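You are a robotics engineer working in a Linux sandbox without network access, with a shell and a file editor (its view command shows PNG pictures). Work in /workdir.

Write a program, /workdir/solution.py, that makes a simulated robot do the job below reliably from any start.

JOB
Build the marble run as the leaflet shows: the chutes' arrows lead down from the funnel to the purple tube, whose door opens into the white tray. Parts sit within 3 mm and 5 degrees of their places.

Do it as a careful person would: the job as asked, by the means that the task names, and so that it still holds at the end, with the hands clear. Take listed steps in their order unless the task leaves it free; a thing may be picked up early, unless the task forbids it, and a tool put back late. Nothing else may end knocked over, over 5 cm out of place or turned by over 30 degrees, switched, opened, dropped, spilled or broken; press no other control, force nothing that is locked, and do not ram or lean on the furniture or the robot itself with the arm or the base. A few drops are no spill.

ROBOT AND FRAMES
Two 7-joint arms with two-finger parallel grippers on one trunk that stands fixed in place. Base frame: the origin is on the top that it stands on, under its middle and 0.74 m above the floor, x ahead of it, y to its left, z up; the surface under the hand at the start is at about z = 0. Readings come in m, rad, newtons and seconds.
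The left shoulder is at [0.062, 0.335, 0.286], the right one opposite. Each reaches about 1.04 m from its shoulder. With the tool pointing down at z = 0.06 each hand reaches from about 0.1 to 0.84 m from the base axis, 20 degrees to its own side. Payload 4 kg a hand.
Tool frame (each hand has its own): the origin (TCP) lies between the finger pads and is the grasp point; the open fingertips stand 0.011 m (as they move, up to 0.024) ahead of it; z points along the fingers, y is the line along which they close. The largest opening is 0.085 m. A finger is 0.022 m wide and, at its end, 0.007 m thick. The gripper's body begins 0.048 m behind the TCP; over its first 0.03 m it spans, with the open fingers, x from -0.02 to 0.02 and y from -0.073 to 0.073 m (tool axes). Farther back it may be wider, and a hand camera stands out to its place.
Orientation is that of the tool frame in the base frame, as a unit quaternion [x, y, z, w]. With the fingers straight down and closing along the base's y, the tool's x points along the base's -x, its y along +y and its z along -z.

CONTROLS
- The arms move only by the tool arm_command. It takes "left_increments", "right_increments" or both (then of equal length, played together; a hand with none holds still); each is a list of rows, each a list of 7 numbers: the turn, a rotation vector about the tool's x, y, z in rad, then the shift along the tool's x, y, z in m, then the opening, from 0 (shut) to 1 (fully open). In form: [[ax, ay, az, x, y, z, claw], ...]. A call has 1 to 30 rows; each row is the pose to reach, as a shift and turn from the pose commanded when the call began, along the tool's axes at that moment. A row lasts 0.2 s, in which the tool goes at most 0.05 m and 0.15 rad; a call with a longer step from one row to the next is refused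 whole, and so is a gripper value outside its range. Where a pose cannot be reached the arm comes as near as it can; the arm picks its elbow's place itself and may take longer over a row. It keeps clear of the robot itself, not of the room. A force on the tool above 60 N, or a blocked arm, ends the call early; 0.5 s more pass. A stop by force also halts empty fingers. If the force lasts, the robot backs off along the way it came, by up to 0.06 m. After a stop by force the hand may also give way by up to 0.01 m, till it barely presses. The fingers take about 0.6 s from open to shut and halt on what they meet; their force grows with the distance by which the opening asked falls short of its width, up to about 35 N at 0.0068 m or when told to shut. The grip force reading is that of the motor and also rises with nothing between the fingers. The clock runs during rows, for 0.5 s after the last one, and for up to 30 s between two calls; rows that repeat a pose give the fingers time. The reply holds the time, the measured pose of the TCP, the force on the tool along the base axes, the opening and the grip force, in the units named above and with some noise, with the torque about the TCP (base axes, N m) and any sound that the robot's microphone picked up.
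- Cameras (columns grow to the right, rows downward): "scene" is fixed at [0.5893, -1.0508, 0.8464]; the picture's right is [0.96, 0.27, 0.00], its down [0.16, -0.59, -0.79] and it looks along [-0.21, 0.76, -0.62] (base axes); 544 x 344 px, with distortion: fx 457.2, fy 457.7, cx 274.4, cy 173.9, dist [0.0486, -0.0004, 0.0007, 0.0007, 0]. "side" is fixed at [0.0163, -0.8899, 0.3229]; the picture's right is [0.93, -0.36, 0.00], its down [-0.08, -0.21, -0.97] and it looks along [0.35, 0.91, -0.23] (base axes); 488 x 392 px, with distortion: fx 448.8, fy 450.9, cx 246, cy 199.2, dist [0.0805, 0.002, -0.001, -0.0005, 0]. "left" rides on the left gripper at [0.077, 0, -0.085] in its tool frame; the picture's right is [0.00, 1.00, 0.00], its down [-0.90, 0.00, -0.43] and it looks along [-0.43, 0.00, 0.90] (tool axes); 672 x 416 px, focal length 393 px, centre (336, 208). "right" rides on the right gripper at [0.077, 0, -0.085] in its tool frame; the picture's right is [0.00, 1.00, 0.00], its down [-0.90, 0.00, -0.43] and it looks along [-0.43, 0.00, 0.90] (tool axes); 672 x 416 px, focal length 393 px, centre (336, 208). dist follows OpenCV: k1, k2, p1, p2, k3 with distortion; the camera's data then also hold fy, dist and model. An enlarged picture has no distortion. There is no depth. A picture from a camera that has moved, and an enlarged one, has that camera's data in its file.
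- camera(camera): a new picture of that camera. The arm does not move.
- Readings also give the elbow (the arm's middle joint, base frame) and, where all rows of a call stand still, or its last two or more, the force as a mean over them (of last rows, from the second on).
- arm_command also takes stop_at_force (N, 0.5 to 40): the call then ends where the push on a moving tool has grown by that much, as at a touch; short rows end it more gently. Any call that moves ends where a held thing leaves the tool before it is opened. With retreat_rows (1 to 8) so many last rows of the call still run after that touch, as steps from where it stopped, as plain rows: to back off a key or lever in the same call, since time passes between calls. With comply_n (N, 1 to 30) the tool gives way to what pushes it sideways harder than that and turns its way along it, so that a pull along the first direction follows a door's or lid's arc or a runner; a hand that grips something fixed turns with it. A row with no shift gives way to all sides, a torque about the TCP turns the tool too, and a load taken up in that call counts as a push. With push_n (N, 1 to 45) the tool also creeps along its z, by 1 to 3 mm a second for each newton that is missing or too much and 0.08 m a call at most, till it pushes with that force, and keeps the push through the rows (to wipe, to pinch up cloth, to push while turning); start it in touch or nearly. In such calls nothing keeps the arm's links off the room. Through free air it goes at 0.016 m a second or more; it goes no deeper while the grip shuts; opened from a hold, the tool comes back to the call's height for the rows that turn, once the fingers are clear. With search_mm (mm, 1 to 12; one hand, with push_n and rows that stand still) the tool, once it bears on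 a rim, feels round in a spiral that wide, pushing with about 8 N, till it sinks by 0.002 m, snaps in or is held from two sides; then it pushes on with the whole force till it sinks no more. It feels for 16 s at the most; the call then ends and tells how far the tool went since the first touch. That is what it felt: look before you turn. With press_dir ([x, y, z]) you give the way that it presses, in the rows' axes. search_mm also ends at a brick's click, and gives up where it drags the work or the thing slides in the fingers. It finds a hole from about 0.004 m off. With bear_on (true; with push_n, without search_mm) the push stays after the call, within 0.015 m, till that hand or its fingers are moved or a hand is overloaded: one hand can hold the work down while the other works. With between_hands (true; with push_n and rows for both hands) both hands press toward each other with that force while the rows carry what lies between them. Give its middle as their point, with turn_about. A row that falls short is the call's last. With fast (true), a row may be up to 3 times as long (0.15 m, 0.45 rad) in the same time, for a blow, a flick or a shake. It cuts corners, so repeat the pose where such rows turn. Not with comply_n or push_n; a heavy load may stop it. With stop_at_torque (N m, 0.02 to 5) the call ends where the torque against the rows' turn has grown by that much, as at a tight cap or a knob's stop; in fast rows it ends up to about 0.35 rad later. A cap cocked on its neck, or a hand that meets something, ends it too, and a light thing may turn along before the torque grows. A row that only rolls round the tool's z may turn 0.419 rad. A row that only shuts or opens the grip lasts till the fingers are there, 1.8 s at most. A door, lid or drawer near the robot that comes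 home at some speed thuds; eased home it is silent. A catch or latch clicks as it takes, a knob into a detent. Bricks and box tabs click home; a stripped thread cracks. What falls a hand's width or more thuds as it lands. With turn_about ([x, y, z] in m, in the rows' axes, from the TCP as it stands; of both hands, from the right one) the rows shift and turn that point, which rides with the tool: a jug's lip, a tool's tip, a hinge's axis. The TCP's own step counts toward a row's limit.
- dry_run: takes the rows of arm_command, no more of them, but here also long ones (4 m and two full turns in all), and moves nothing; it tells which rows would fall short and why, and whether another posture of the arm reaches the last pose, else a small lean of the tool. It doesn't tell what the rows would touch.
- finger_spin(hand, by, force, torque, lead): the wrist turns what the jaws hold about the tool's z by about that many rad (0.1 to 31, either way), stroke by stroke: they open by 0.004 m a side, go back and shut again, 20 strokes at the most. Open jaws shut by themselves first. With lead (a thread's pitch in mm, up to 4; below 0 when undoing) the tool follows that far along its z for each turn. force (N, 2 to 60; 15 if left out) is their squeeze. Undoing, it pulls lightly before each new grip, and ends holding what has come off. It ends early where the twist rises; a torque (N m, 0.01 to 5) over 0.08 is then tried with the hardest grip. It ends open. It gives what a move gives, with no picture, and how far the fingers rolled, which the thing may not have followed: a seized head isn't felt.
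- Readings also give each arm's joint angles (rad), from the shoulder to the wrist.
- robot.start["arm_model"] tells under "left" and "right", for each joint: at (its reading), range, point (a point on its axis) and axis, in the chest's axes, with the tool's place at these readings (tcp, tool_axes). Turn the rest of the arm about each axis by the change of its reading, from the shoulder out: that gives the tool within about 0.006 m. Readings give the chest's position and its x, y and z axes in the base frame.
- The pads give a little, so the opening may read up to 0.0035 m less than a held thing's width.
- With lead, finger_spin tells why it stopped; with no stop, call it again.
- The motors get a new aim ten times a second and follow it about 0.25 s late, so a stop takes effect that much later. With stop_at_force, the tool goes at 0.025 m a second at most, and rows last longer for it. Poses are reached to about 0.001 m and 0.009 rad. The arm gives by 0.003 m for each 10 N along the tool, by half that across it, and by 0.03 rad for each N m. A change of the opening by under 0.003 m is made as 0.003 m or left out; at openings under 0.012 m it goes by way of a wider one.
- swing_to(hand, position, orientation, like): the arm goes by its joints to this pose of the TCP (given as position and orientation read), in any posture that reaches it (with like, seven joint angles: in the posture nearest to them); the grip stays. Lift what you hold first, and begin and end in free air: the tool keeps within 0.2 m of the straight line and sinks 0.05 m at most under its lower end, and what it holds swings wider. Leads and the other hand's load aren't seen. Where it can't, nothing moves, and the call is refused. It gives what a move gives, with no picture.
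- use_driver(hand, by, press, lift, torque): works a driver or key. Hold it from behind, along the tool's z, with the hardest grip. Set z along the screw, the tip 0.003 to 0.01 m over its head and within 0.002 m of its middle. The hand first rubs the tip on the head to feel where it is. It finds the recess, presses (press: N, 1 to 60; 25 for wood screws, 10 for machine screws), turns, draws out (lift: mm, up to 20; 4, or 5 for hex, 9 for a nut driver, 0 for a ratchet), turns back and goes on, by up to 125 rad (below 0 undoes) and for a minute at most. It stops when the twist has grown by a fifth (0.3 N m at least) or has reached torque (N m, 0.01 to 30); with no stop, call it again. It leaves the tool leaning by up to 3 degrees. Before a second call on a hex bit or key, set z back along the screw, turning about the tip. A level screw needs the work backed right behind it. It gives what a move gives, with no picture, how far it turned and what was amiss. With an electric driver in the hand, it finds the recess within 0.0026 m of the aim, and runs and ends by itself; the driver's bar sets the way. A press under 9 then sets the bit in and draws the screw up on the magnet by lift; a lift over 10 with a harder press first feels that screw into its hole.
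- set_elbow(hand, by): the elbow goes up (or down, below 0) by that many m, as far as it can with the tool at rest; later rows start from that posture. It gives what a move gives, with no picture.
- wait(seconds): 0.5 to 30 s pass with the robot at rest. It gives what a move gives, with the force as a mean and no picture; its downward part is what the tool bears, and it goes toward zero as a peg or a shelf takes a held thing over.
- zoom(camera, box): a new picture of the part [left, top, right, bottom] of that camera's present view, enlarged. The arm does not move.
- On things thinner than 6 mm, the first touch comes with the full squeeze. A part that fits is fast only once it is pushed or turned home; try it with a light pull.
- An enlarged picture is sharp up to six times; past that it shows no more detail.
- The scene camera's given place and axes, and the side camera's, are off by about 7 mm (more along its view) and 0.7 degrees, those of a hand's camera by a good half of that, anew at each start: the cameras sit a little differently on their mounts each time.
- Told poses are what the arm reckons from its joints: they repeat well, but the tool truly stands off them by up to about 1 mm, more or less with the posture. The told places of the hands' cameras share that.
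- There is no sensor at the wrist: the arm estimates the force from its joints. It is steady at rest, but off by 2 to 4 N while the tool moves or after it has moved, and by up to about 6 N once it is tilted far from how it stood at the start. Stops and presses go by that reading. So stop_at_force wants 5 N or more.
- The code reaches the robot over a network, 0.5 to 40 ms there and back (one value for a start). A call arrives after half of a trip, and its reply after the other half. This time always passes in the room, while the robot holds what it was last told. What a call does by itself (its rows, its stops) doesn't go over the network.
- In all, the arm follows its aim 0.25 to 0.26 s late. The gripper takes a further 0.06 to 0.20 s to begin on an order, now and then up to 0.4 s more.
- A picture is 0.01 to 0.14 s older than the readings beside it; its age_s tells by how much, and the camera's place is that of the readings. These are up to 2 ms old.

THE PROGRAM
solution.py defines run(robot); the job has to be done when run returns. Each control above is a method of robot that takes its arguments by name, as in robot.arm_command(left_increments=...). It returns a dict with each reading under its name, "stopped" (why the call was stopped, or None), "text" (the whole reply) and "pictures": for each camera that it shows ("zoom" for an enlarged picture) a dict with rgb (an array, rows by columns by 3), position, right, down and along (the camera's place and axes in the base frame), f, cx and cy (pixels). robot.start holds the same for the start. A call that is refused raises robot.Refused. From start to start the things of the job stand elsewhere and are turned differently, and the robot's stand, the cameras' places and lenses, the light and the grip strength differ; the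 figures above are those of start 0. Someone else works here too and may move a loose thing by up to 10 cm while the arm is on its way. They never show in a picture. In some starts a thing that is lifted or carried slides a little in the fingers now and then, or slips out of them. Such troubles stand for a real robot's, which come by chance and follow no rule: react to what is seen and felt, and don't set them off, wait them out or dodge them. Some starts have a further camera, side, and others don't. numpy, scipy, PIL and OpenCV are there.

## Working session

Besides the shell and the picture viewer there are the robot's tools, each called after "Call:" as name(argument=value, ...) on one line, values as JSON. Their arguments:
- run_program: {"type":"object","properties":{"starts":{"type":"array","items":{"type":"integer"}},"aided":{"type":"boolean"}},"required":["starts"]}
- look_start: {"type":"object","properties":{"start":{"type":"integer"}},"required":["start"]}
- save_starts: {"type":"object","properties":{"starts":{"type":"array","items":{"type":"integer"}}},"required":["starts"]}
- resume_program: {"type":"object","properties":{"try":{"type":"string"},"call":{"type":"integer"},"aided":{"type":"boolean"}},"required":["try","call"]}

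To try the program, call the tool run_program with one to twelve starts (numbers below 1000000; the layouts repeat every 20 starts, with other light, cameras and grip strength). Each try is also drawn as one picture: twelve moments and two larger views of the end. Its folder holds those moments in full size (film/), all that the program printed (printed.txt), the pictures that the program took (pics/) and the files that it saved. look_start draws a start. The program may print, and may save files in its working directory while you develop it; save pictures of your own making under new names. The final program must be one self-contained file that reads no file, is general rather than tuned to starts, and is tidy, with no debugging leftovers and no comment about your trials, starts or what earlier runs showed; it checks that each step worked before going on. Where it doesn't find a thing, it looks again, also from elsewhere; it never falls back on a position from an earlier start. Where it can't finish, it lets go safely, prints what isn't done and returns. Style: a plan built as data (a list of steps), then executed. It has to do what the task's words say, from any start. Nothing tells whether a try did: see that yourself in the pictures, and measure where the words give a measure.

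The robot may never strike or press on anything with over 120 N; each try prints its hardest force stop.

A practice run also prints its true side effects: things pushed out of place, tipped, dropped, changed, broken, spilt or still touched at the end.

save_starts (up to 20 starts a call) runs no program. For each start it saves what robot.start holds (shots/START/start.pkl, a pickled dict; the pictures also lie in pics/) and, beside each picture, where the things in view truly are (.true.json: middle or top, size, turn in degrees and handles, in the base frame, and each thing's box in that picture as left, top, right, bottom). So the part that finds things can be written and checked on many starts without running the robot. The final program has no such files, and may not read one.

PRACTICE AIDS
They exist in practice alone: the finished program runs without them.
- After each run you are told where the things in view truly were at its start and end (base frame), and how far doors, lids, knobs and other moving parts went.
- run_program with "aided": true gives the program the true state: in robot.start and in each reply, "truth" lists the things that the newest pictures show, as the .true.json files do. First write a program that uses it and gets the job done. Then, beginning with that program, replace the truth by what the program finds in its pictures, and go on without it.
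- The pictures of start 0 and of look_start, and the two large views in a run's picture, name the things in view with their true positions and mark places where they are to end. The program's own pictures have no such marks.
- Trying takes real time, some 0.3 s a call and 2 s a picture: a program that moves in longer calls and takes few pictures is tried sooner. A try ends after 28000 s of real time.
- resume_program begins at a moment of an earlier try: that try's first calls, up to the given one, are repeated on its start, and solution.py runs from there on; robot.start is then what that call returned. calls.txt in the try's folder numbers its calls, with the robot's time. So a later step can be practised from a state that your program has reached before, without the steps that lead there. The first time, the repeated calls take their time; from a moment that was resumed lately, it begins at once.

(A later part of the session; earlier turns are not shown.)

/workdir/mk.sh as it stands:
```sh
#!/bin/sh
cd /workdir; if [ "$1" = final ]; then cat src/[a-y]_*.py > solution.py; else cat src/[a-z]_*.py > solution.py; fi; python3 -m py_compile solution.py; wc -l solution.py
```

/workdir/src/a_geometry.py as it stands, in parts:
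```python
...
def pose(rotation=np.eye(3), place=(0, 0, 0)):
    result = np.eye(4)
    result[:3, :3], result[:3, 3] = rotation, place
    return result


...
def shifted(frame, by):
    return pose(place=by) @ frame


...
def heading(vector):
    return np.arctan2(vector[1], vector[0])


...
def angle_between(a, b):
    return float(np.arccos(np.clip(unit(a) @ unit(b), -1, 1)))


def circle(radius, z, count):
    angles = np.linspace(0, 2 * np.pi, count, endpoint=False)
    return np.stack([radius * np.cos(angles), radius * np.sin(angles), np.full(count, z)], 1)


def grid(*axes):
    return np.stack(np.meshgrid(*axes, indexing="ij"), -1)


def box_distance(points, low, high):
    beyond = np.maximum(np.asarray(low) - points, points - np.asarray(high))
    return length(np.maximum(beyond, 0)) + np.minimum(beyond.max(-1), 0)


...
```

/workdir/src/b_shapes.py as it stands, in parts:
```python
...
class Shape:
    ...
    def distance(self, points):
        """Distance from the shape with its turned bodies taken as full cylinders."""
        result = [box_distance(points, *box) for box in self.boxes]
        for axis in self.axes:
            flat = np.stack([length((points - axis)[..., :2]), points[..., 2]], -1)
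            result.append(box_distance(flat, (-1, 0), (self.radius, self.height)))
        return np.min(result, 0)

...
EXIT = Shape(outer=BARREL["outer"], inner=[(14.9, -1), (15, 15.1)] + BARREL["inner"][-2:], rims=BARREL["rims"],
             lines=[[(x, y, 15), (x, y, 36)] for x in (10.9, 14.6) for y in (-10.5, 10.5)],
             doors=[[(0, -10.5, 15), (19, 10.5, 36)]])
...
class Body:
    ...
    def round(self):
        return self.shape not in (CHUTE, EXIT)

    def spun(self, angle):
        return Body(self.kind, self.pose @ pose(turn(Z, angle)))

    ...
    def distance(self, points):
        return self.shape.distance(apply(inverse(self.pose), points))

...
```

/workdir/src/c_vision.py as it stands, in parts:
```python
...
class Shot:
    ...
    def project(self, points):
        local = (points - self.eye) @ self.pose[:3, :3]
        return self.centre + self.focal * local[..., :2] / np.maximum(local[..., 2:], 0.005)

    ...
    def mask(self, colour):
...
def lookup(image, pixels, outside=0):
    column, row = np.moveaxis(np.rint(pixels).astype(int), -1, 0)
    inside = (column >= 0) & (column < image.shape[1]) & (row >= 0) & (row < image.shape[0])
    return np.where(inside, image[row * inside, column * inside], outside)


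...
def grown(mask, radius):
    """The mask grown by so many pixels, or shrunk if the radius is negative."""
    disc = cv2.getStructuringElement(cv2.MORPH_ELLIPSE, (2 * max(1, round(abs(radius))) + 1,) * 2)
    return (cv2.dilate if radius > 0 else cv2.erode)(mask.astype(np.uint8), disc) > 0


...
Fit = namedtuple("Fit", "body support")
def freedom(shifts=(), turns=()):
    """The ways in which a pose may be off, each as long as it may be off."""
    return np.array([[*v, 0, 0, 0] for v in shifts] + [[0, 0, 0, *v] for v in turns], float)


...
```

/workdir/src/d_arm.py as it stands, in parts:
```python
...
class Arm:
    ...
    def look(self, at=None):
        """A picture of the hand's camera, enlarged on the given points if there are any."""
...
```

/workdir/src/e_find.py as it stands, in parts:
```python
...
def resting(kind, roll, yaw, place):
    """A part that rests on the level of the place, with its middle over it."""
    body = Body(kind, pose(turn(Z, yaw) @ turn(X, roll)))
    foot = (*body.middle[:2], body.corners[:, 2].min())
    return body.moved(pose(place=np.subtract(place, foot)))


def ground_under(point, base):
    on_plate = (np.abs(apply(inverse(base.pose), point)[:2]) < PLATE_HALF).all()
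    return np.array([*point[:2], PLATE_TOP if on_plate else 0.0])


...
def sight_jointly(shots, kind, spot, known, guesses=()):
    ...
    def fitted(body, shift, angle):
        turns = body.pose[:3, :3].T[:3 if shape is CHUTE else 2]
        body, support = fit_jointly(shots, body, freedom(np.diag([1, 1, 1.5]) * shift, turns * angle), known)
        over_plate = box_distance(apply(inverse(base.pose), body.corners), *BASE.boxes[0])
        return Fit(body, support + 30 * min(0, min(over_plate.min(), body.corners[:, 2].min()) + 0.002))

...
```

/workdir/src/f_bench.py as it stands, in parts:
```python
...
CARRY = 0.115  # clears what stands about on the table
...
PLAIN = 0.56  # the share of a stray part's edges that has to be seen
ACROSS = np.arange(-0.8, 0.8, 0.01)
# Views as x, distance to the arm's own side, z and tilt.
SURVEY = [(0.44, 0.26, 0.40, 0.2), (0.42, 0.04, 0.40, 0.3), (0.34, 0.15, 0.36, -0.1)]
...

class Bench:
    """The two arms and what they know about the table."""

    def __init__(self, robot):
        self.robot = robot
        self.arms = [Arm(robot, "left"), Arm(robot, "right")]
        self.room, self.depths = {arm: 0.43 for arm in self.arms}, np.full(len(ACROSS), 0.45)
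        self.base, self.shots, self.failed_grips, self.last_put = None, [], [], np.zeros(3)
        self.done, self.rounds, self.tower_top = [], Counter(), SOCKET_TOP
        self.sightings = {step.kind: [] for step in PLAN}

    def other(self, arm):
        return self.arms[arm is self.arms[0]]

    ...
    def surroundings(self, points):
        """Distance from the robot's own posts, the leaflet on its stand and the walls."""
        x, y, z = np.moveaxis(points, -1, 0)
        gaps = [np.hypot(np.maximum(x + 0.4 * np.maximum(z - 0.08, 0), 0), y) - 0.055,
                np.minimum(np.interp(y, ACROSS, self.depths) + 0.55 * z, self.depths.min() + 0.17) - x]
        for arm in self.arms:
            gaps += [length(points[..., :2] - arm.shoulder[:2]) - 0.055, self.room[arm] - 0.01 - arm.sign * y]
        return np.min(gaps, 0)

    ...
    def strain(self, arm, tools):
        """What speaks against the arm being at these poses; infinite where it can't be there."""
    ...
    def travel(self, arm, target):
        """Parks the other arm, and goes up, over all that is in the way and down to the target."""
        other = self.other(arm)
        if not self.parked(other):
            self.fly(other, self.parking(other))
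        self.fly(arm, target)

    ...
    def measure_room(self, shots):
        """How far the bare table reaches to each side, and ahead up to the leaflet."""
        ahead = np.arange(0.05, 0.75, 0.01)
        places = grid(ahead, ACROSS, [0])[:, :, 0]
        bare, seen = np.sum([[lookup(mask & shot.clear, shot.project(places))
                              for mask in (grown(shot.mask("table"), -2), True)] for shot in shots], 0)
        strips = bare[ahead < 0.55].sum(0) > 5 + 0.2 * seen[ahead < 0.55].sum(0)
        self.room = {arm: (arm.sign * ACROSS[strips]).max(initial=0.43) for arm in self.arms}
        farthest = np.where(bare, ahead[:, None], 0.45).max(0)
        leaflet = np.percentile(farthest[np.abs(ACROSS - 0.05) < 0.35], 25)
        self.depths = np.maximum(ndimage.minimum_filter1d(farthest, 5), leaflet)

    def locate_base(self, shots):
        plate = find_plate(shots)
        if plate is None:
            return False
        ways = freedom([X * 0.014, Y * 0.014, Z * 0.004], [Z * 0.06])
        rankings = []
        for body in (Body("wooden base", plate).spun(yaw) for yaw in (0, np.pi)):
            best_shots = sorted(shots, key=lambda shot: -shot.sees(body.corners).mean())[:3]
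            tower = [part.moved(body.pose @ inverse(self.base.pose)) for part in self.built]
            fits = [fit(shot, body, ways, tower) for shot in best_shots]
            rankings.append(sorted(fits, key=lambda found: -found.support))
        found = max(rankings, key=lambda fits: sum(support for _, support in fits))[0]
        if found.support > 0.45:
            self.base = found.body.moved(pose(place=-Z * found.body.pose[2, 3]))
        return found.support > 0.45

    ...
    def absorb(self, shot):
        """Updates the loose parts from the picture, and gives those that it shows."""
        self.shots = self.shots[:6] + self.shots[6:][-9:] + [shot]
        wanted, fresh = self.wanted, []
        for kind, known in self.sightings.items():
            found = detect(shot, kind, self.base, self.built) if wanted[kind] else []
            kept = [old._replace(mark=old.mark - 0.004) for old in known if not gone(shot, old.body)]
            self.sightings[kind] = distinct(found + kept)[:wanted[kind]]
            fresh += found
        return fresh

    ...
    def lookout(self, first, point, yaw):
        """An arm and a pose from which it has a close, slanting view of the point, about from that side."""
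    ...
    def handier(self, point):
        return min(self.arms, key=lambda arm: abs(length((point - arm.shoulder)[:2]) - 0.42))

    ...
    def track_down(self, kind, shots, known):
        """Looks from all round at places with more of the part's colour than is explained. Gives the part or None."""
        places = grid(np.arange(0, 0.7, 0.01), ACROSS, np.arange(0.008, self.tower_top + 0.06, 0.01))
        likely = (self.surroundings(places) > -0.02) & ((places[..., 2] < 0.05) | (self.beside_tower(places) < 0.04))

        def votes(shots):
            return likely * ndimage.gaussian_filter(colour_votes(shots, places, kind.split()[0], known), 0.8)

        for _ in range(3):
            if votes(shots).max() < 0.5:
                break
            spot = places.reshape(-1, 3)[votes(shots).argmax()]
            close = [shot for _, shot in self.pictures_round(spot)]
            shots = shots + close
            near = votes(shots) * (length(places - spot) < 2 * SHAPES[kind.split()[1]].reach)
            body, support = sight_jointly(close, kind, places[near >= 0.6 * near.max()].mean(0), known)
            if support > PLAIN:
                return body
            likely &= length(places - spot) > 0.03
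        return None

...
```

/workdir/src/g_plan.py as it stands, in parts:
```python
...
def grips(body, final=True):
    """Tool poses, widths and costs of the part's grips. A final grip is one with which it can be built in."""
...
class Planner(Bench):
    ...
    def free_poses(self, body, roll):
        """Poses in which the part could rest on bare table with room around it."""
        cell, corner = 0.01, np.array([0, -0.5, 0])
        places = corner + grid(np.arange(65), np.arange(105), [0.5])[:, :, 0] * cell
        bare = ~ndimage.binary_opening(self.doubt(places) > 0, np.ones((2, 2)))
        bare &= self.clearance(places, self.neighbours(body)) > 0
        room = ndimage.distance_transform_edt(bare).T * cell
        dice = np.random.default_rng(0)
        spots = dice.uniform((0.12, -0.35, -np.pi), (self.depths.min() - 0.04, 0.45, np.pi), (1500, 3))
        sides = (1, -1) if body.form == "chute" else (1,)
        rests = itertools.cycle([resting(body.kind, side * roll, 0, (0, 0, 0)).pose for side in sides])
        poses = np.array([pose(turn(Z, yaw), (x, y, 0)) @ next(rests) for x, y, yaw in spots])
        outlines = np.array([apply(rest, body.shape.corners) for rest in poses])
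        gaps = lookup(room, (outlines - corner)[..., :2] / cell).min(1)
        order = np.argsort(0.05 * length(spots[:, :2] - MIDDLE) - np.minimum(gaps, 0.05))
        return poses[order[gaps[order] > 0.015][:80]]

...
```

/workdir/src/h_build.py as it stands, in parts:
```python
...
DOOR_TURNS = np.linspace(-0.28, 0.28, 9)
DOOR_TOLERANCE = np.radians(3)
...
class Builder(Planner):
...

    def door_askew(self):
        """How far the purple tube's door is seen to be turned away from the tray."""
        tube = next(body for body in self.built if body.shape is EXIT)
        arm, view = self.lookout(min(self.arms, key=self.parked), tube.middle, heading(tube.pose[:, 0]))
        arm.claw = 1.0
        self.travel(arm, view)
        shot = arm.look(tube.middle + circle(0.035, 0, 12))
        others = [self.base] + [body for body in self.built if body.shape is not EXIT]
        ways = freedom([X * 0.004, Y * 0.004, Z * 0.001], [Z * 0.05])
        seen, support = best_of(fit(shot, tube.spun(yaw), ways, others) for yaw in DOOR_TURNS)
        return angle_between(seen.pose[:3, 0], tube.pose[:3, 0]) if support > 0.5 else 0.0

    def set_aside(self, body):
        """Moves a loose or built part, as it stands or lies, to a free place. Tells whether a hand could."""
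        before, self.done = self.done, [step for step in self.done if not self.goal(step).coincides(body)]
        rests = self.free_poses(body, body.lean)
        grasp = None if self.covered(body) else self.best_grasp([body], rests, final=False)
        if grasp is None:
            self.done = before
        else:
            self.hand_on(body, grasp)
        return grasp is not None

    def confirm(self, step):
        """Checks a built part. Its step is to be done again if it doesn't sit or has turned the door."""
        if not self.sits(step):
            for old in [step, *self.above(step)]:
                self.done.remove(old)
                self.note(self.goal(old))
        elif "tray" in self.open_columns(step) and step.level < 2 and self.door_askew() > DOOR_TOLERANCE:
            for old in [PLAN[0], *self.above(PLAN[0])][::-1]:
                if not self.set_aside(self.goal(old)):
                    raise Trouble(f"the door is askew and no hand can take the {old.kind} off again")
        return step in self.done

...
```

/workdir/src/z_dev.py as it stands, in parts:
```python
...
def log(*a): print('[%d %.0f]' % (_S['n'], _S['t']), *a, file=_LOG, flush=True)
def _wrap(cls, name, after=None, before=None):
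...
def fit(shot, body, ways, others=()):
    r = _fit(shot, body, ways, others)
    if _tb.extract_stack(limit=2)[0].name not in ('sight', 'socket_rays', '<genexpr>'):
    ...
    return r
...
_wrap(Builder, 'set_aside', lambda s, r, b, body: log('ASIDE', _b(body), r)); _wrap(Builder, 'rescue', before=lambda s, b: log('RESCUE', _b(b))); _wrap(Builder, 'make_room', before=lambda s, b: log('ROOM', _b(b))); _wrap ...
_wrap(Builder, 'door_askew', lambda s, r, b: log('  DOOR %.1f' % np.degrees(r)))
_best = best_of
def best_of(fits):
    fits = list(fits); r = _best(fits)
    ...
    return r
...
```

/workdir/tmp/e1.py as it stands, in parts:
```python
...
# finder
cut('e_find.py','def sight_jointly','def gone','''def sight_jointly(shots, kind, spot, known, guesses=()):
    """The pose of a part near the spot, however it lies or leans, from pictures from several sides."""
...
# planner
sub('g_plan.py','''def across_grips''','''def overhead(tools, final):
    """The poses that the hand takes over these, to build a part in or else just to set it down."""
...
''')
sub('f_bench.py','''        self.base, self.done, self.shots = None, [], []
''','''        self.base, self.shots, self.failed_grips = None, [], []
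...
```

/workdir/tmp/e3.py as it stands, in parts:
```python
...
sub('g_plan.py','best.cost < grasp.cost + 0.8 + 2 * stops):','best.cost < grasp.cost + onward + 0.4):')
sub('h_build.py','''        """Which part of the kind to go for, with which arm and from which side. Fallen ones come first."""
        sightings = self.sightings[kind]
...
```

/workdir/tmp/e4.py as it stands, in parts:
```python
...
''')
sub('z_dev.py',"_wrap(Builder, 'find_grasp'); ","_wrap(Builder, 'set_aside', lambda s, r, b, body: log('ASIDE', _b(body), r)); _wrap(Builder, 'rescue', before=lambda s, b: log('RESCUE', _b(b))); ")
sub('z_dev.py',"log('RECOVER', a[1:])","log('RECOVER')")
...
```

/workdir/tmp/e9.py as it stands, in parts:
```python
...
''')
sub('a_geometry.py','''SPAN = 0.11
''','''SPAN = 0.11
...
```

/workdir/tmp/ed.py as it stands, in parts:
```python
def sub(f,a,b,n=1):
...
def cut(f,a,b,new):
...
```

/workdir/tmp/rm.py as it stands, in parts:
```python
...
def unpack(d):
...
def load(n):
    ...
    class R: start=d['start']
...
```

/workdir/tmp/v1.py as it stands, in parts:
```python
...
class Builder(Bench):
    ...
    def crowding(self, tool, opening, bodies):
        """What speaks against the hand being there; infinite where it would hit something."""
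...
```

View /workdir/tmp/a.png

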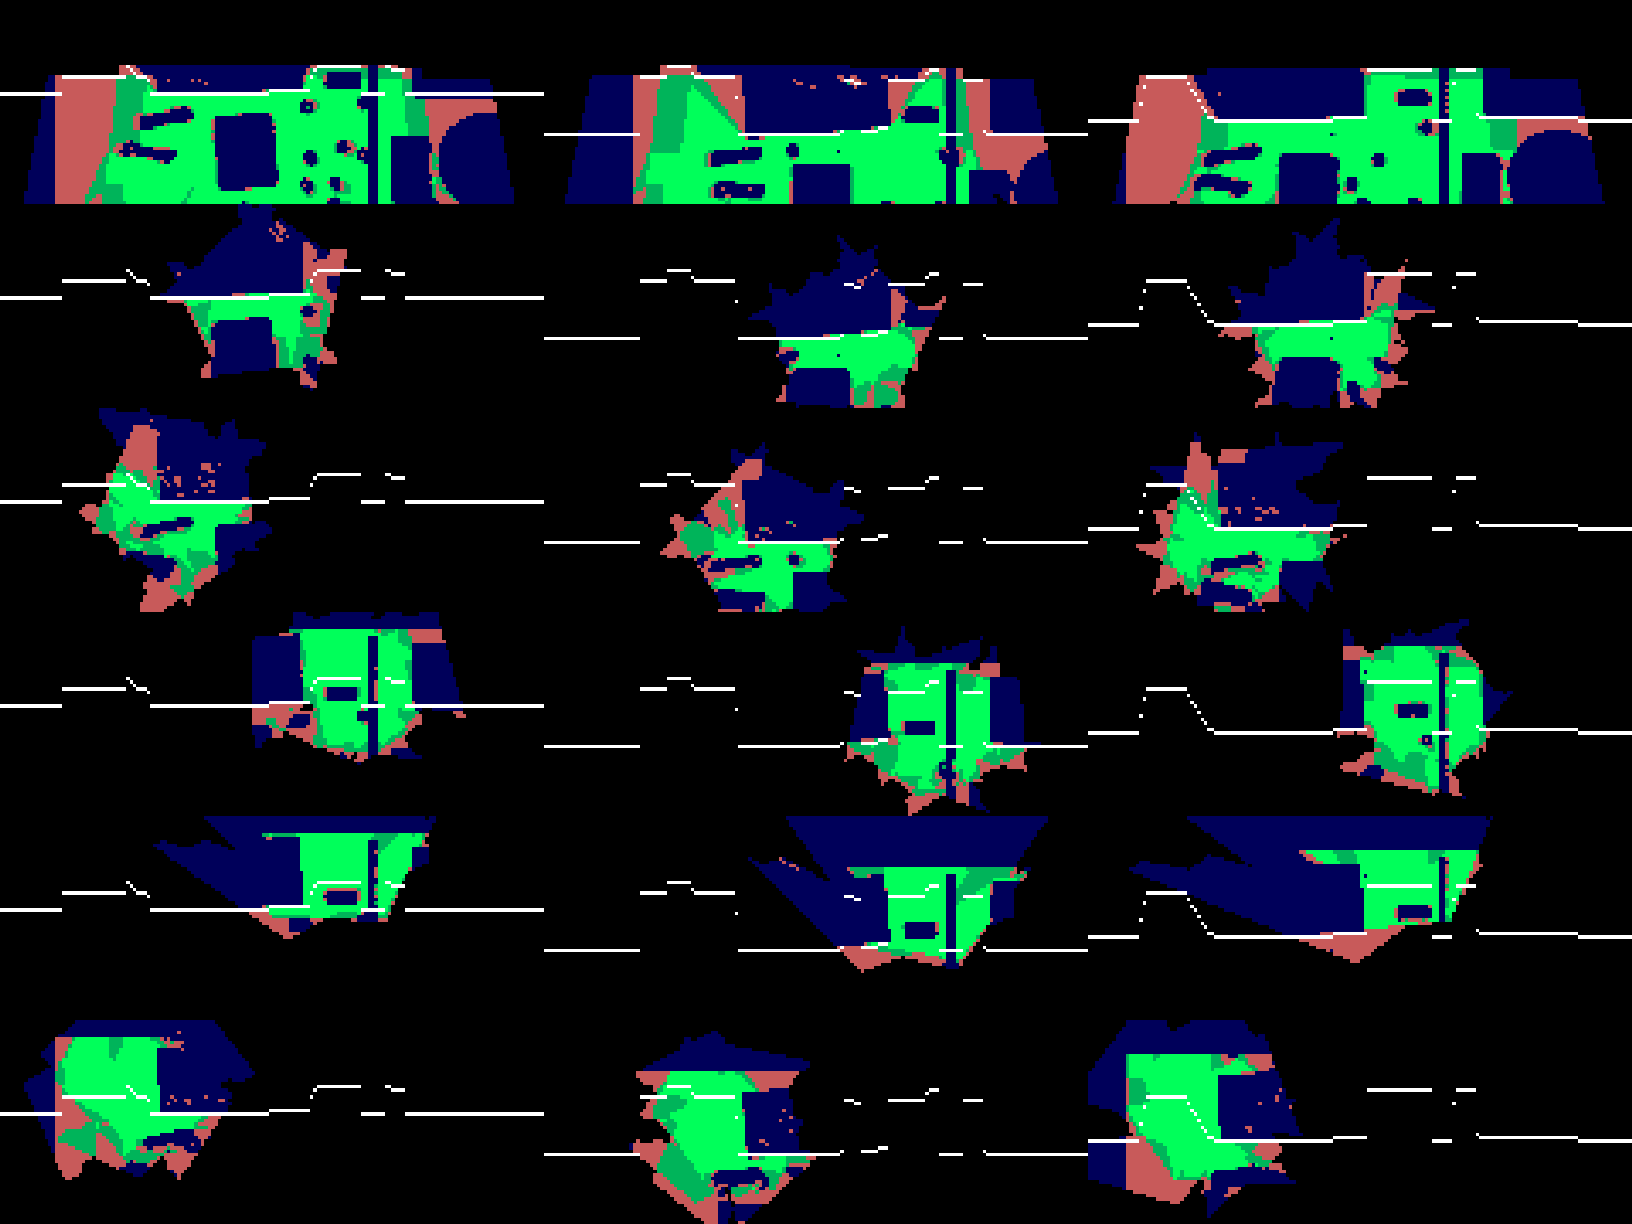

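```bash
cd /workdir/tmp && cat > e13.py <<'E'
from ed import *
f='f_bench.py'
sub(f,'''ACROSS = np.arange(-0.8, 0.8, 0.01)
''','''AHEAD, ACROSS = np.arange(0.05, 0.9, 0.005), np.arange(-0.8, 0.8, 0.01)
''')
sub(f,'''class Bench:
''','''def table_maps(shot):
    """Where the picture shows the table bare, and where it shows anything at all."""
    pixels = shot.project(grid(AHEAD, ACROSS, [0])[:, :, 0])
    return [lookup(mask & shot.clear, pixels, False) for mask in (grown(shot.mask("table"), -2), True)]


class Bench:
''')
sub(f,'''        self.room, self.depths = {arm: 0.43 for arm in self.arms}, np.full(len(ACROSS), 0.45)
''','''        self.room, self.leaflet = {arm: 0.43 for arm in self.arms}, 0.45
        self.bare, self.depths = np.zeros((len(AHEAD), len(ACROSS)), bool), np.zeros(len(ACROSS))
''')
sub(f,'''        gaps = [np.hypot(np.maximum(x + 0.4 * np.maximum(z - 0.08, 0), 0), y) - 0.055,
                np.minimum(np.interp(y, ACROSS, self.depths) + 0.55 * z, self.depths.min() + 0.17) - x]
''','''        depth = np.maximum(np.interp(y, ACROSS, self.depths), self.leaflet)
        gaps = [np.hypot(np.maximum(x + 0.4 * np.maximum(z - 0.08, 0), 0), y) - 0.055,
                np.minimum(depth + 0.55 * z, self.leaflet + 0.17) - x]
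''')
cut(f,'''        ahead = np.arange(0.05, 0.75, 0.01)''','''    def locate_base''','''        bare, seen = np.sum([table_maps(shot) for shot in shots], 0)
        strips = bare[AHEAD < 0.55].sum(0) > 10 + 0.2 * seen[AHEAD < 0.55].sum(0)
        self.room = {arm: (arm.sign * ACROSS[strips]).max(initial=0.43) for arm in self.arms}
        farthest = np.where(bare, AHEAD[:, None], 0.45).max(0)
        self.leaflet = np.percentile(farthest[np.abs(ACROSS - 0.05) < 0.35], 20)

    def extend_room(self, shot):
        """Beside the leaflet there is room up to the first large thing, or to where the table is yet unseen."""
        self.bare |= table_maps(shot)[0]
        taken = ~ndimage.binary_opening(self.bare, np.ones((5, 3))) & (AHEAD[:, None] > self.leaflet)
        large = ndimage.binary_opening(taken, np.ones((16, 5)))
        self.depths = ndimage.minimum_filter1d(AHEAD[large[1:].argmax(0)], 5)

''')
sub(f,'''        self.shots = self.shots[:6] + self.shots[6:][-9:] + [shot]
''','''        self.shots = self.shots[:6] + self.shots[6:][-9:] + [shot]
        self.extend_room(shot)
''')
sub(f,'np.arange(0, 0.7, 0.01), ACROSS,','np.arange(-0.08, 0.76, 0.01), ACROSS,')
sub('g_plan.py','self.depths.min() - 0.04','self.leaflet - 0.04')
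E
python3 e13.py; cat ed.py; sed -n '/def measure_room/,/def locate_base/p' ../src/f_bench.py; cat > rm2.py <<'E'
from rm import *
rows=[]
for n in (143,164,165):
    row=[]
    for k in range(6):
        b,d,rounds=load(n)
        for s in b.shots+([] if k==0 else list(map(unpack,rounds[k-1][1]))[::2]): b.extend_room(s)
        im=np.dstack([b.bare*0+60,b.bare*200,b.bare*0]).astype(np.uint8)
        for j,x in enumerate(np.maximum(b.depths,b.leaflet)): im[int(round((x-.05)/.005)),j]=(255,255,255)
        row.append(cv2.resize(im[::-1,::-1][10:120],None,fx=3.4,fy=1.7,interpolation=cv2.INTER_NEAREST))
    print(n,b.leaflet,d['leaflet'],list(b.room.values()))
    rows.append(np.vstack(row))
print(cv2.imwrite('a.png',np.hstack(rows)))
E
python3 rm2.py
```

```text
def sub(f,a,b,n=1):
    p='/workdir/src/'+f;s=open(p).read();assert s.count(a)>=1,(f,a);assert n!=1 or s.count(a)==1,('many',f,a);open(p,'w').write(s.replace(a,b))
def cut(f,a,b,new):
    p='/workdir/src/'+f;s=open(p).read();i=s.index(a);j=s.index(b,i) if b else len(s);open(p,'w').write(s[:i]+new+s[j:])
    def measure_room(self, shots):
        """How far the bare table reaches to each side, and ahead up to the leaflet."""
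        bare, seen = np.sum([table_maps(shot) for shot in shots], 0)
        strips = bare[AHEAD < 0.55].sum(0) > 10 + 0.2 * seen[AHEAD < 0.55].sum(0)
        self.room = {arm: (arm.sign * ACROSS[strips]).max(initial=0.43) for arm in self.arms}
        farthest = np.where(bare, AHEAD[:, None], 0.45).max(0)
        self.leaflet = np.percentile(farthest[np.abs(ACROSS - 0.05) < 0.35], 20)

    def extend_room(self, shot):
        """Beside the leaflet there is room up to the first large thing, or to where the table is yet unseen."""
        self.bare |= table_maps(shot)[0]
        taken = ~ndimage.binary_opening(self.bare, np.ones((5, 3))) & (AHEAD[:, None] > self.leaflet)
        large = ndimage.binary_opening(taken, np.ones((16, 5)))
        self.depths = ndimage.minimum_filter1d(AHEAD[large[1:].argmax(0)], 5)

    def locate_base(self, shots):
143 0.5699999999999998 (0.674, 0.12) [np.float64(0.6300000000000012), np.float64(0.73)]
164 0.4549999999999998 (0.554, -0.004) [np.float64(0.5300000000000011), np.float64(0.6099999999999999)]
165 0.48999999999999977 (0.594, 0.198) [np.float64(0.6800000000000013), np.float64(0.73)]
True
```

View /workdir/tmp/a.png

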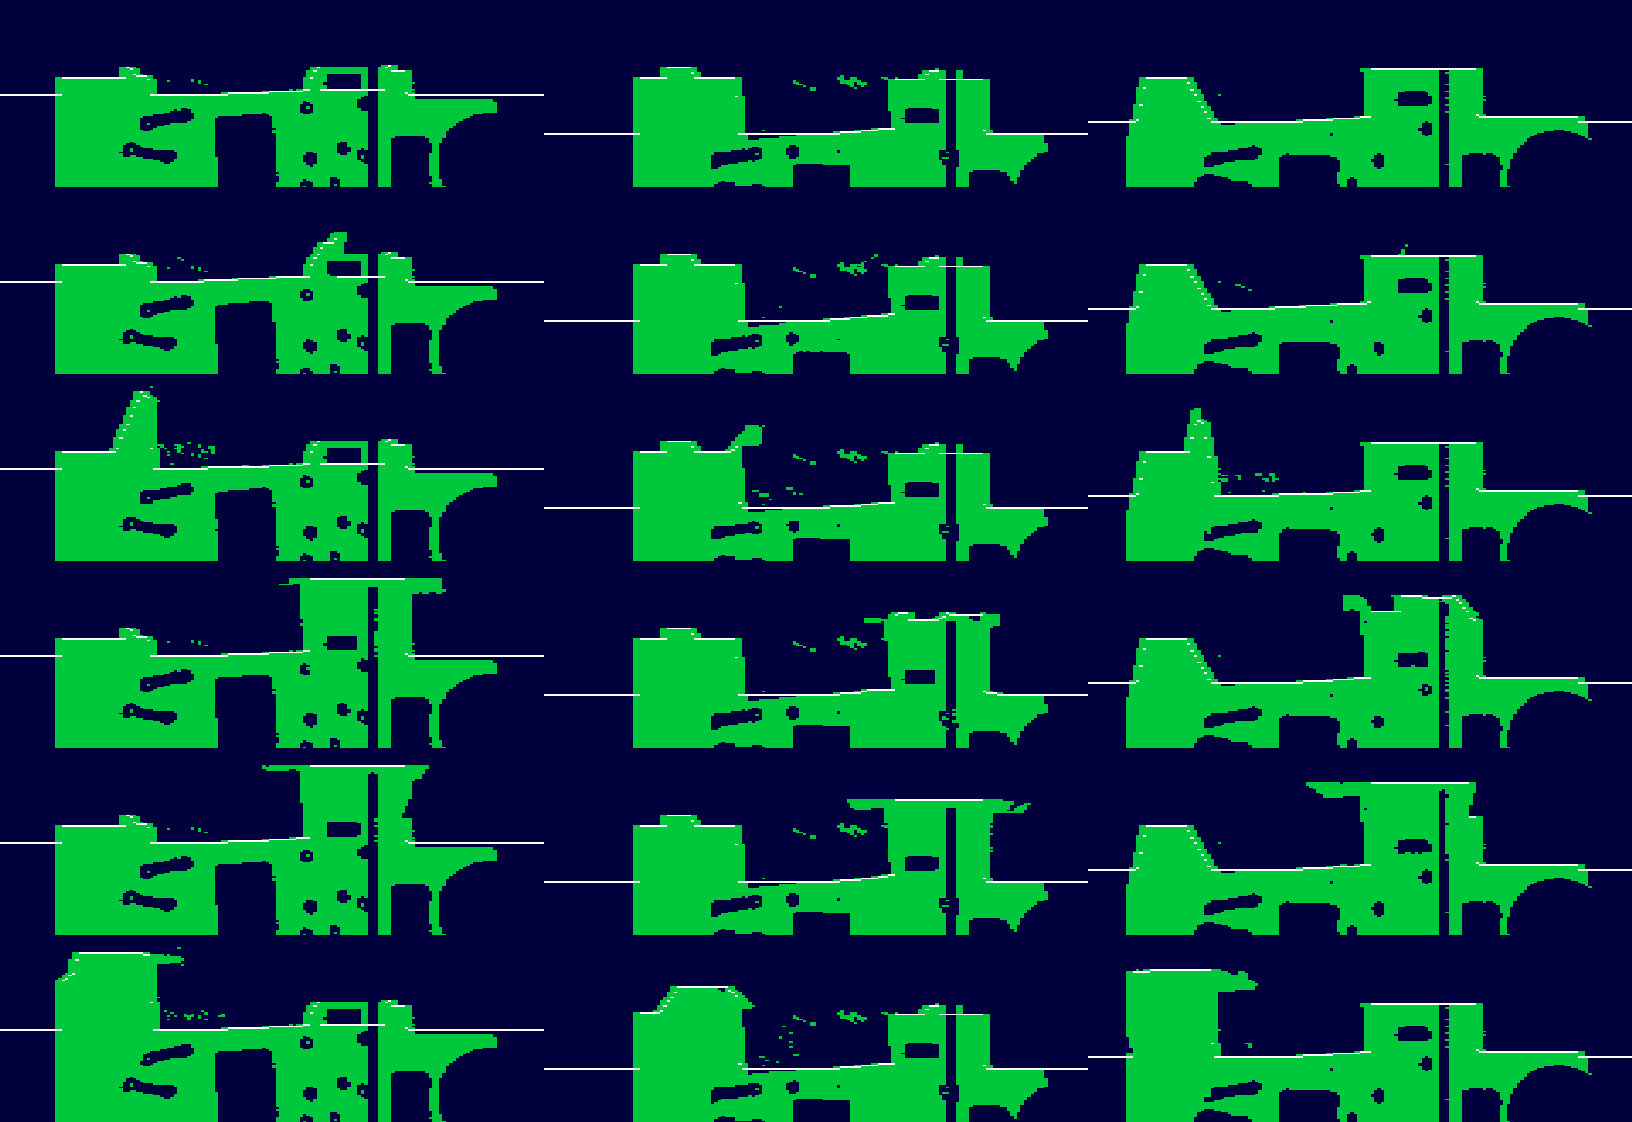

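```bash
cd /workdir/tmp && cat > cov.py <<'E'
from rm import *
b,d,rounds=load(sys.argv[1])
for s in b.shots+[unpack(s) for r in rounds for s in r[1][::2]]: b.extend_room(s)
for k in b.sightings: b.sightings[k]=[]
b.doubt=lambda p:np.zeros(p.shape[:-1])
def can(body):
    tools,w,c=grips(body,False)
    for arm in b.arms:
        st=b.strain(arm,np.array([tools,shifted(tools,Z*CARRY)])).max(0)
        for t,x in zip(tools[np.isfinite(st)],w[np.isfinite(st)]):
            if np.isfinite(b.crowding(t,x,[],.015)): return 1
    return 0
def sees(p):
    try: b.lookout(b.handier(p),p,0);return 1
    except Trouble: return 0
ys=np.arange(round(b.room[b.arms[0]]-.02,2),-.6,-.03)
print('leaflet',b.leaflet,'y from',ys[0],'step -.03')
for x in np.r_[b.leaflet+np.array([.18,.16,.14,.12,.08,.04,.015,.005,-.005,-.02]),np.arange(b.leaflet-.08,.1,-.08),.1,.07,.04,0,-.04,-.08]:
    print('%5.2f'%x,''.join(str(sum(can(resting('yellow tube',np.pi/2,yaw,ground_under((x,y,0),b.base))) for yaw in (0,np.pi/2,3.9))) if sees(np.array([x,y,.018])) else '.' for y in ys),flush=True)
E
export OMP_NUM_THREADS=1; (timeout 500 python3 cov.py 143 > c1.txt &  timeout 500 python3 cov.py 164 > c2.txt; wait); cat c1.txt c2.txt
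```

```text
leaflet 0.5699999999999998 y from 0.61 step -.03
 0.75 ...0000000..00000000000000000000..0000000
 0.73 ...0000000..00000000000000000000..0000000
 0.71 ...2222000..00000000000000022321..0000000
 0.69 ...3333110.000000000000000133331.00000000
 0.65 ...33333300000000000000002333333330000000
 0.61 12333333300000000000000012333333330000000
 0.58 12333333310000000000001133333333331000000
 0.57 12333333311111111112223333333333331000000
 0.56 12333333312222233333333333333333331000011
 0.55 12333333323333333333333333333333333333333
 0.49 13333333333333333333333333333333333333333
 0.41 13333333333333333333333333333333333333333
 0.33 13333333333333333333333333333333333333333
 0.25 11233333333333333333333333333333333333333
 0.17 01133333333333333333333333333333333333333
 0.10 00133322000133333333333333333300003333333
 0.07 00132200000032333333223333333200002333333
 0.04 00132100000031333320001333332200002333333
 0.00 01101100000133333200000233333310012333333
-0.04 00000010032333333200000233333333223313133
-0.08 12222222333333333220000233333333332333333
leaflet 0.4549999999999998 y from 0.51 step -.03
 0.63 ...0000.000000000000000000000.0000...
 0.61 ...0000.000000000000000000000.0000...
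 0.59 ...0000.100000000000000000000.1100...
 0.57 ...2311.100000000000000000111.3310...
 0.53 ...33333320000000000000001333333320..
 0.49 1233333333000000000000000133333333000
 0.47 1233333333100000000000112333333333100
 0.46 1233333333111110000011233333333333100
 0.45 1233333333122222222233333333333333100
 0.43 1233333333333333333333333333333333300
 0.37 1333333333333333333233333333333333332
 0.29 0233333333333333333333333333333333311
 0.21 1333333333333333333333333333333333332
 0.13 0002222333333333322233333333233232201
 0.10 ..02000023333333333333333310000222211
 0.07 ..00000013333333323333333300000022311
 0.04 ...0000012133331000233332300000002211
 0.00 .....00013333320000023333311000001110
-0.04 .....03233333320000023333332311.10000
-0.08 1222333333333320000123333333333222222
```

```bash
cd /workdir && for f in runs/02[1256]*/log.txt; do grep -B1 DOOR $f | grep -v '^--' | paste - - | sed -E 's/\[[0-9 ]+\] +//g; s/purple tube.*lean [0-9.]+//' | sed "s|^|$(echo $f | cut -d/ -f2) |"; done | cut -c1-110
```

```text
021_start120 best 0.81 0.78 0.80 0.94 0.95 0.94 0.96 0.76 0.77 	DOOR 2.4
021_start120 best 0.79 0.76 0.93 0.92 0.92 0.95 0.84 0.78 0.78 	DOOR 0.1
021_start121 best 0.77 0.79 0.93 0.91 0.92 0.91 0.88 0.72 0.77 	DOOR 1.6
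021_start121 best 0.58 0.43 0.82 0.84 0.79 0.93 0.88 0.48 0.53 	DOOR 0.9
021_start123 best 0.77 0.76 0.87 0.89 0.90 0.93 0.87 0.75 0.76 	DOOR 0.4
021_start123 best 0.53 0.40 0.57 0.91 0.88 0.85 0.82 0.45 0.51 	DOOR 0.1
021_start125 best 0.83 0.77 0.96 0.93 0.93 0.92 0.88 0.78 0.81 	DOOR 2.1
021_start125 best 0.30 0.39 0.72 0.95 0.91 0.82 0.68 0.40 0.29 	DOOR 1.8
021_start125 best 0.30 0.37 0.47 0.82 0.85 0.89 0.67 0.47 0.21 	DOOR 1.5
021_start125 best 0.47 0.38 0.59 0.90 0.92 0.93 0.77 0.50 0.48 	DOOR 0.8
021_start125 best 0.52 0.32 0.34 0.35 0.93 0.97 0.95 0.95 0.59 	DOOR 7.6
021_start125 best 0.79 0.95 0.94 0.94 0.93 0.78 0.74 0.75 0.76 	DOOR 5.8
021_start128 best 0.78 0.78 0.83 0.92 0.92 0.92 0.75 0.80 0.80 	DOOR 0.4
021_start128 best 0.37 0.42 0.67 0.96 0.99 0.96 0.96 0.61 0.37 	DOOR 0.4
021_start130 best 0.76 0.75 0.92 0.89 0.89 0.89 0.77 0.75 0.76 	DOOR 1.7
021_start130 best 0.62 0.43 0.67 0.94 0.97 0.95 0.74 0.39 0.60 	DOOR 0.2
022_start1000 best 0.75 0.72 0.90 0.87 0.91 0.92 0.75 0.75 0.77 	DOOR 0.1
022_start1000 best 0.49 0.41 0.74 0.98 0.91 0.82 0.47 0.39 0.50 	DOOR 0.6
022_start1001 best 0.78 0.77 0.93 0.92 0.88 0.94 0.75 0.78 0.77 	DOOR 0.5
022_start1001 best 0.54 0.35 0.87 0.92 0.91 0.93 0.54 0.50 0.47 	DOOR 0.4
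022_start1002 best 0.83 0.82 0.93 0.92 0.91 0.91 0.90 0.78 0.79 	DOOR 1.6
022_start1002 best 0.66 0.46 0.57 0.92 0.92 0.92 0.89 0.54 0.62 	DOOR 0.1
022_start1005 best 0.80 0.81 0.76 0.96 0.94 0.94 0.95 0.79 0.79 	DOOR 1.8
022_start1005 best 0.35 0.36 0.42 0.41 0.60 0.95 0.95 0.51 0.34 	DOOR 2.3
022_start1006 best 0.86 0.82 0.81 0.95 0.95 0.95 0.96 0.82 0.83 	DOOR 2.2
022_start1006 best 0.39 0.51 0.63 1.00 0.92 0.91 0.85 0.47 0.34 	DOOR 0.2
022_start1009 best 0.71 0.68 0.88 0.85 0.85 0.85 0.88 0.71 0.72 	DOOR 1.9
022_start1009 best 0.30 0.45 0.70 0.79 0.92 0.92 0.79 0.36 0.30 	DOOR 1.0
022_start1015 best 0.77 0.74 0.93 0.93 0.93 0.94 0.93 0.77 0.77 	DOOR 0.4
022_start1015 best 0.34 0.37 0.64 0.96 0.97 0.95 0.67 0.46 0.30 	DOOR 0.3
022_start17 best 0.77 0.78 0.92 0.91 0.92 0.92 0.86 0.72 0.77 	DOOR 1.8
022_start17 best 0.77 0.75 0.94 0.92 0.94 0.94 0.89 0.74 0.77 	DOOR 1.6
022_start17 best 0.59 0.39 0.76 0.94 0.94 0.88 0.65 0.46 0.41 	DOOR 0.2
025_start1001 best 0.77 0.78 0.93 0.92 0.92 0.93 0.75 0.74 0.77 	DOOR 1.3
025_start1001 best 0.60 0.40 0.69 0.85 0.87 0.92 0.85 0.46 0.55 	DOOR 0.3
025_start22 best 0.74 0.75 0.91 0.87 0.88 0.92 0.85 0.71 0.76 	DOOR 0.9
025_start22 best 0.53 0.38 0.47 0.84 0.98 0.97 0.85 0.48 0.29 	DOOR 1.5
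026_start120 best 0.78 0.78 0.91 0.93 0.92 0.90 0.83 0.78 0.77 	DOOR 0.5
026_start120 best 0.78 0.78 0.91 0.92 0.92 0.94 0.72 0.77 0.78 	DOOR 0.0
026_start120 best 0.81 0.78 0.90 0.92 0.93 0.95 0.75 0.76 0.78 	DOOR 0.0
026_start120 best 0.31 0.45 0.85 0.89 0.97 0.94 0.54 0.39 0.27 	DOOR 0.7
026_start125 best 0.83 0.81 0.97 0.93 0.93 0.93 0.90 0.77 0.82 	DOOR 2.0
026_start125 best 0.34 0.37 0.77 0.86 0.87 0.89 0.64 0.42 0.33 	DOOR 0.2
026_start143 best 0.83 0.81 0.93 0.95 0.94 0.97 0.78 0.77 0.81 	DOOR 0.2
026_start143 best 0.56 0.41 0.69 0.87 0.89 0.89 0.85 0.46 0.49 	DOOR 0.4
026_start143 best 0.66 0.41 0.55 0.86 0.87 0.89 0.81 0.46 0.56 	DOOR 1.2
026_start151 best 0.80 0.79 0.76 0.92 0.94 0.94 0.96 0.75 0.79 	DOOR 3.0
026_start151 best 0.55 0.35 0.43 0.85 0.97 0.91 0.84 0.52 0.35 	DOOR 2.0
026_start151 best 0.52 0.37 0.44 0.82 0.93 0.91 0.94 0.52 0.38 	DOOR 3.3
026_start151 best 0.80 0.79 0.93 0.91 0.91 0.93 0.90 0.79 0.78 	DOOR 1.7
026_start151 best 0.68 0.36 0.45 0.90 0.87 0.90 0.85 0.47 0.38 	DOOR 0.2
026_start154 best 0.80 0.78 0.81 0.94 0.94 0.95 0.75 0.79 0.78 	DOOR 0.1
026_start154 best 0.80 0.79 0.80 0.96 0.96 0.95 0.77 0.80 0.80 	DOOR 0.6
026_start154 best 0.79 0.77 0.75 0.92 0.91 0.90 0.74 0.73 0.79 	DOOR 0.3
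026_start154 best 0.29 0.34 0.51 0.96 0.96 0.98 0.68 0.42 0.31 	DOOR 0.1
026_start158 best 0.80 0.78 0.89 0.94 0.94 0.94 0.76 0.79 0.79 	DOOR 0.9
026_start158 best 0.53 0.36 0.84 0.88 0.92 0.88 0.51 0.37 0.50 	DOOR 1.2
```

```bash
cd /workdir/tmp && cat > e14.py <<'E'
from ed import *
f='h_build.py'
cut(f,'    def door_askew(self):','    def set_aside','''    def door_straight(self):
        """Whether the purple tube's door is seen to face the tray."""
        tube = next(body for body in self.built if body.shape is EXIT)
        others = [self.base] + [body for body in self.built if body.shape is not EXIT]
        ways = freedom([X * 0.004, Y * 0.004, Z * 0.001], [Z * 0.05])
        for aside in (0, 0.25, -0.25):
            arm, view = self.lookout(min(self.arms, key=self.parked), tube.middle, heading(tube.pose[:, 0]) + aside)
            arm.claw = 1.0
            self.travel(arm, view)
            shot = arm.look(tube.middle + circle(0.035, 0, 12))
            fits = [fit(shot, tube.spun(yaw), ways, others) for yaw in DOOR_TURNS]
            seen, support = best_of(fits)
            stands_out = support > max(0.72, 0.07 + min(found.support for found in fits))
            if stands_out and angle_between(seen.pose[:3, 0], tube.pose[:3, 0]) < DOOR_TOLERANCE:
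                return True
        return False

''')
sub(f,'step.level < 2 and self.door_askew() > DOOR_TOLERANCE:','step.level < 2 and not self.door_straight():')
sub('z_dev.py',"""_wrap(Builder, 'door_askew', lambda s, r, b: log('  DOOR %.1f' % np.degrees(r)))""","""_wrap(Builder, 'door_straight', lambda s, r, b: log('  DOOR', r))""")
sub('e_find.py','''        over_plate = box_distance(''','''        if any(other.kind == kind and other.distance(body.middle) < -0.005 for other in known):
            return Fit(body, 0.0)
        over_plate = box_distance(''')
sub('a_geometry.py','''Slerp

# ----''','''Slerp


# ----''')
E
python3 e14.py && cd .. && ./mk.sh && grep -n "depths\|\.room" tmp/fake.py tmp/fl.py tmp/plan.py tmp/rt.py | cut -c1-200; timeout 570 tmp/fks.sh "6 door=1" "9 twist=4 shove=7"
```

```text
2044 solution.py
tmp/plan.py:7:    b.room={b.arms[0]:J[1]+1,b.arms[1]:.73};Lf=[t['centre'] for t in truth(s) if t['name']=='marble run leaflet'] or [{3:(.66,.1),4:(.56,.05),5:(.59,.22),10:(.664,.181),13:(.652,.055),17
tmp/plan.py:8:    b.doubt=lambda p:1.0*((p[...,0]>np.interp(p[...,1],ACROSS,b.depths)+.3*p[...,2])|(p[...,1]<J[1]+.06)|(p[...,1]>J[1]+1))
## 6 door=1
The marble run is built.
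END [('blu', 0, 70, 112), ('gre', -27, 23, 76), ('ora', 27, 23, 148), ('pin', 55, 70, 181), ('pin', 0, -25, 217), ('pur', 0, -25, 40), ('red', -27, 23, 184), ('tea', -55, 70, 217), ('yel', -55, 70, 40), ('yel', 55, 70, 40), ('yel', 55, 70, 76), ('yel', -55, 70, 148), ('yel', 0, -25, 112)]
[374 398] END real 49 cpu 49 pics 122
## 9 twist=4 shove=7
   fell orange chute [496.   -6.4  36. ] lean 180 on base [-89. -38.  36.]
a part does not sit as it should.
the orange chute is not plain to see where it lay.
The marble run is built.
END [('blu', 0, 70, 112), ('gre', -27, 23, 76), ('ora', 28, 23, 148), ('pin', 55, 70, 181), ('pin', 0, -25, 217), ('pur', 0, -25, 40), ('red', -27, 23, 184), ('tea', -55, 70, 217), ('yel', 0, -25, 112), ('yel', -55, 70, 40), ('yel', 55, 70, 40), ('yel', 55, 70, 76), ('yel', -55, 70, 148)]
[484 529] END real 220 cpu 220 pics 160
```

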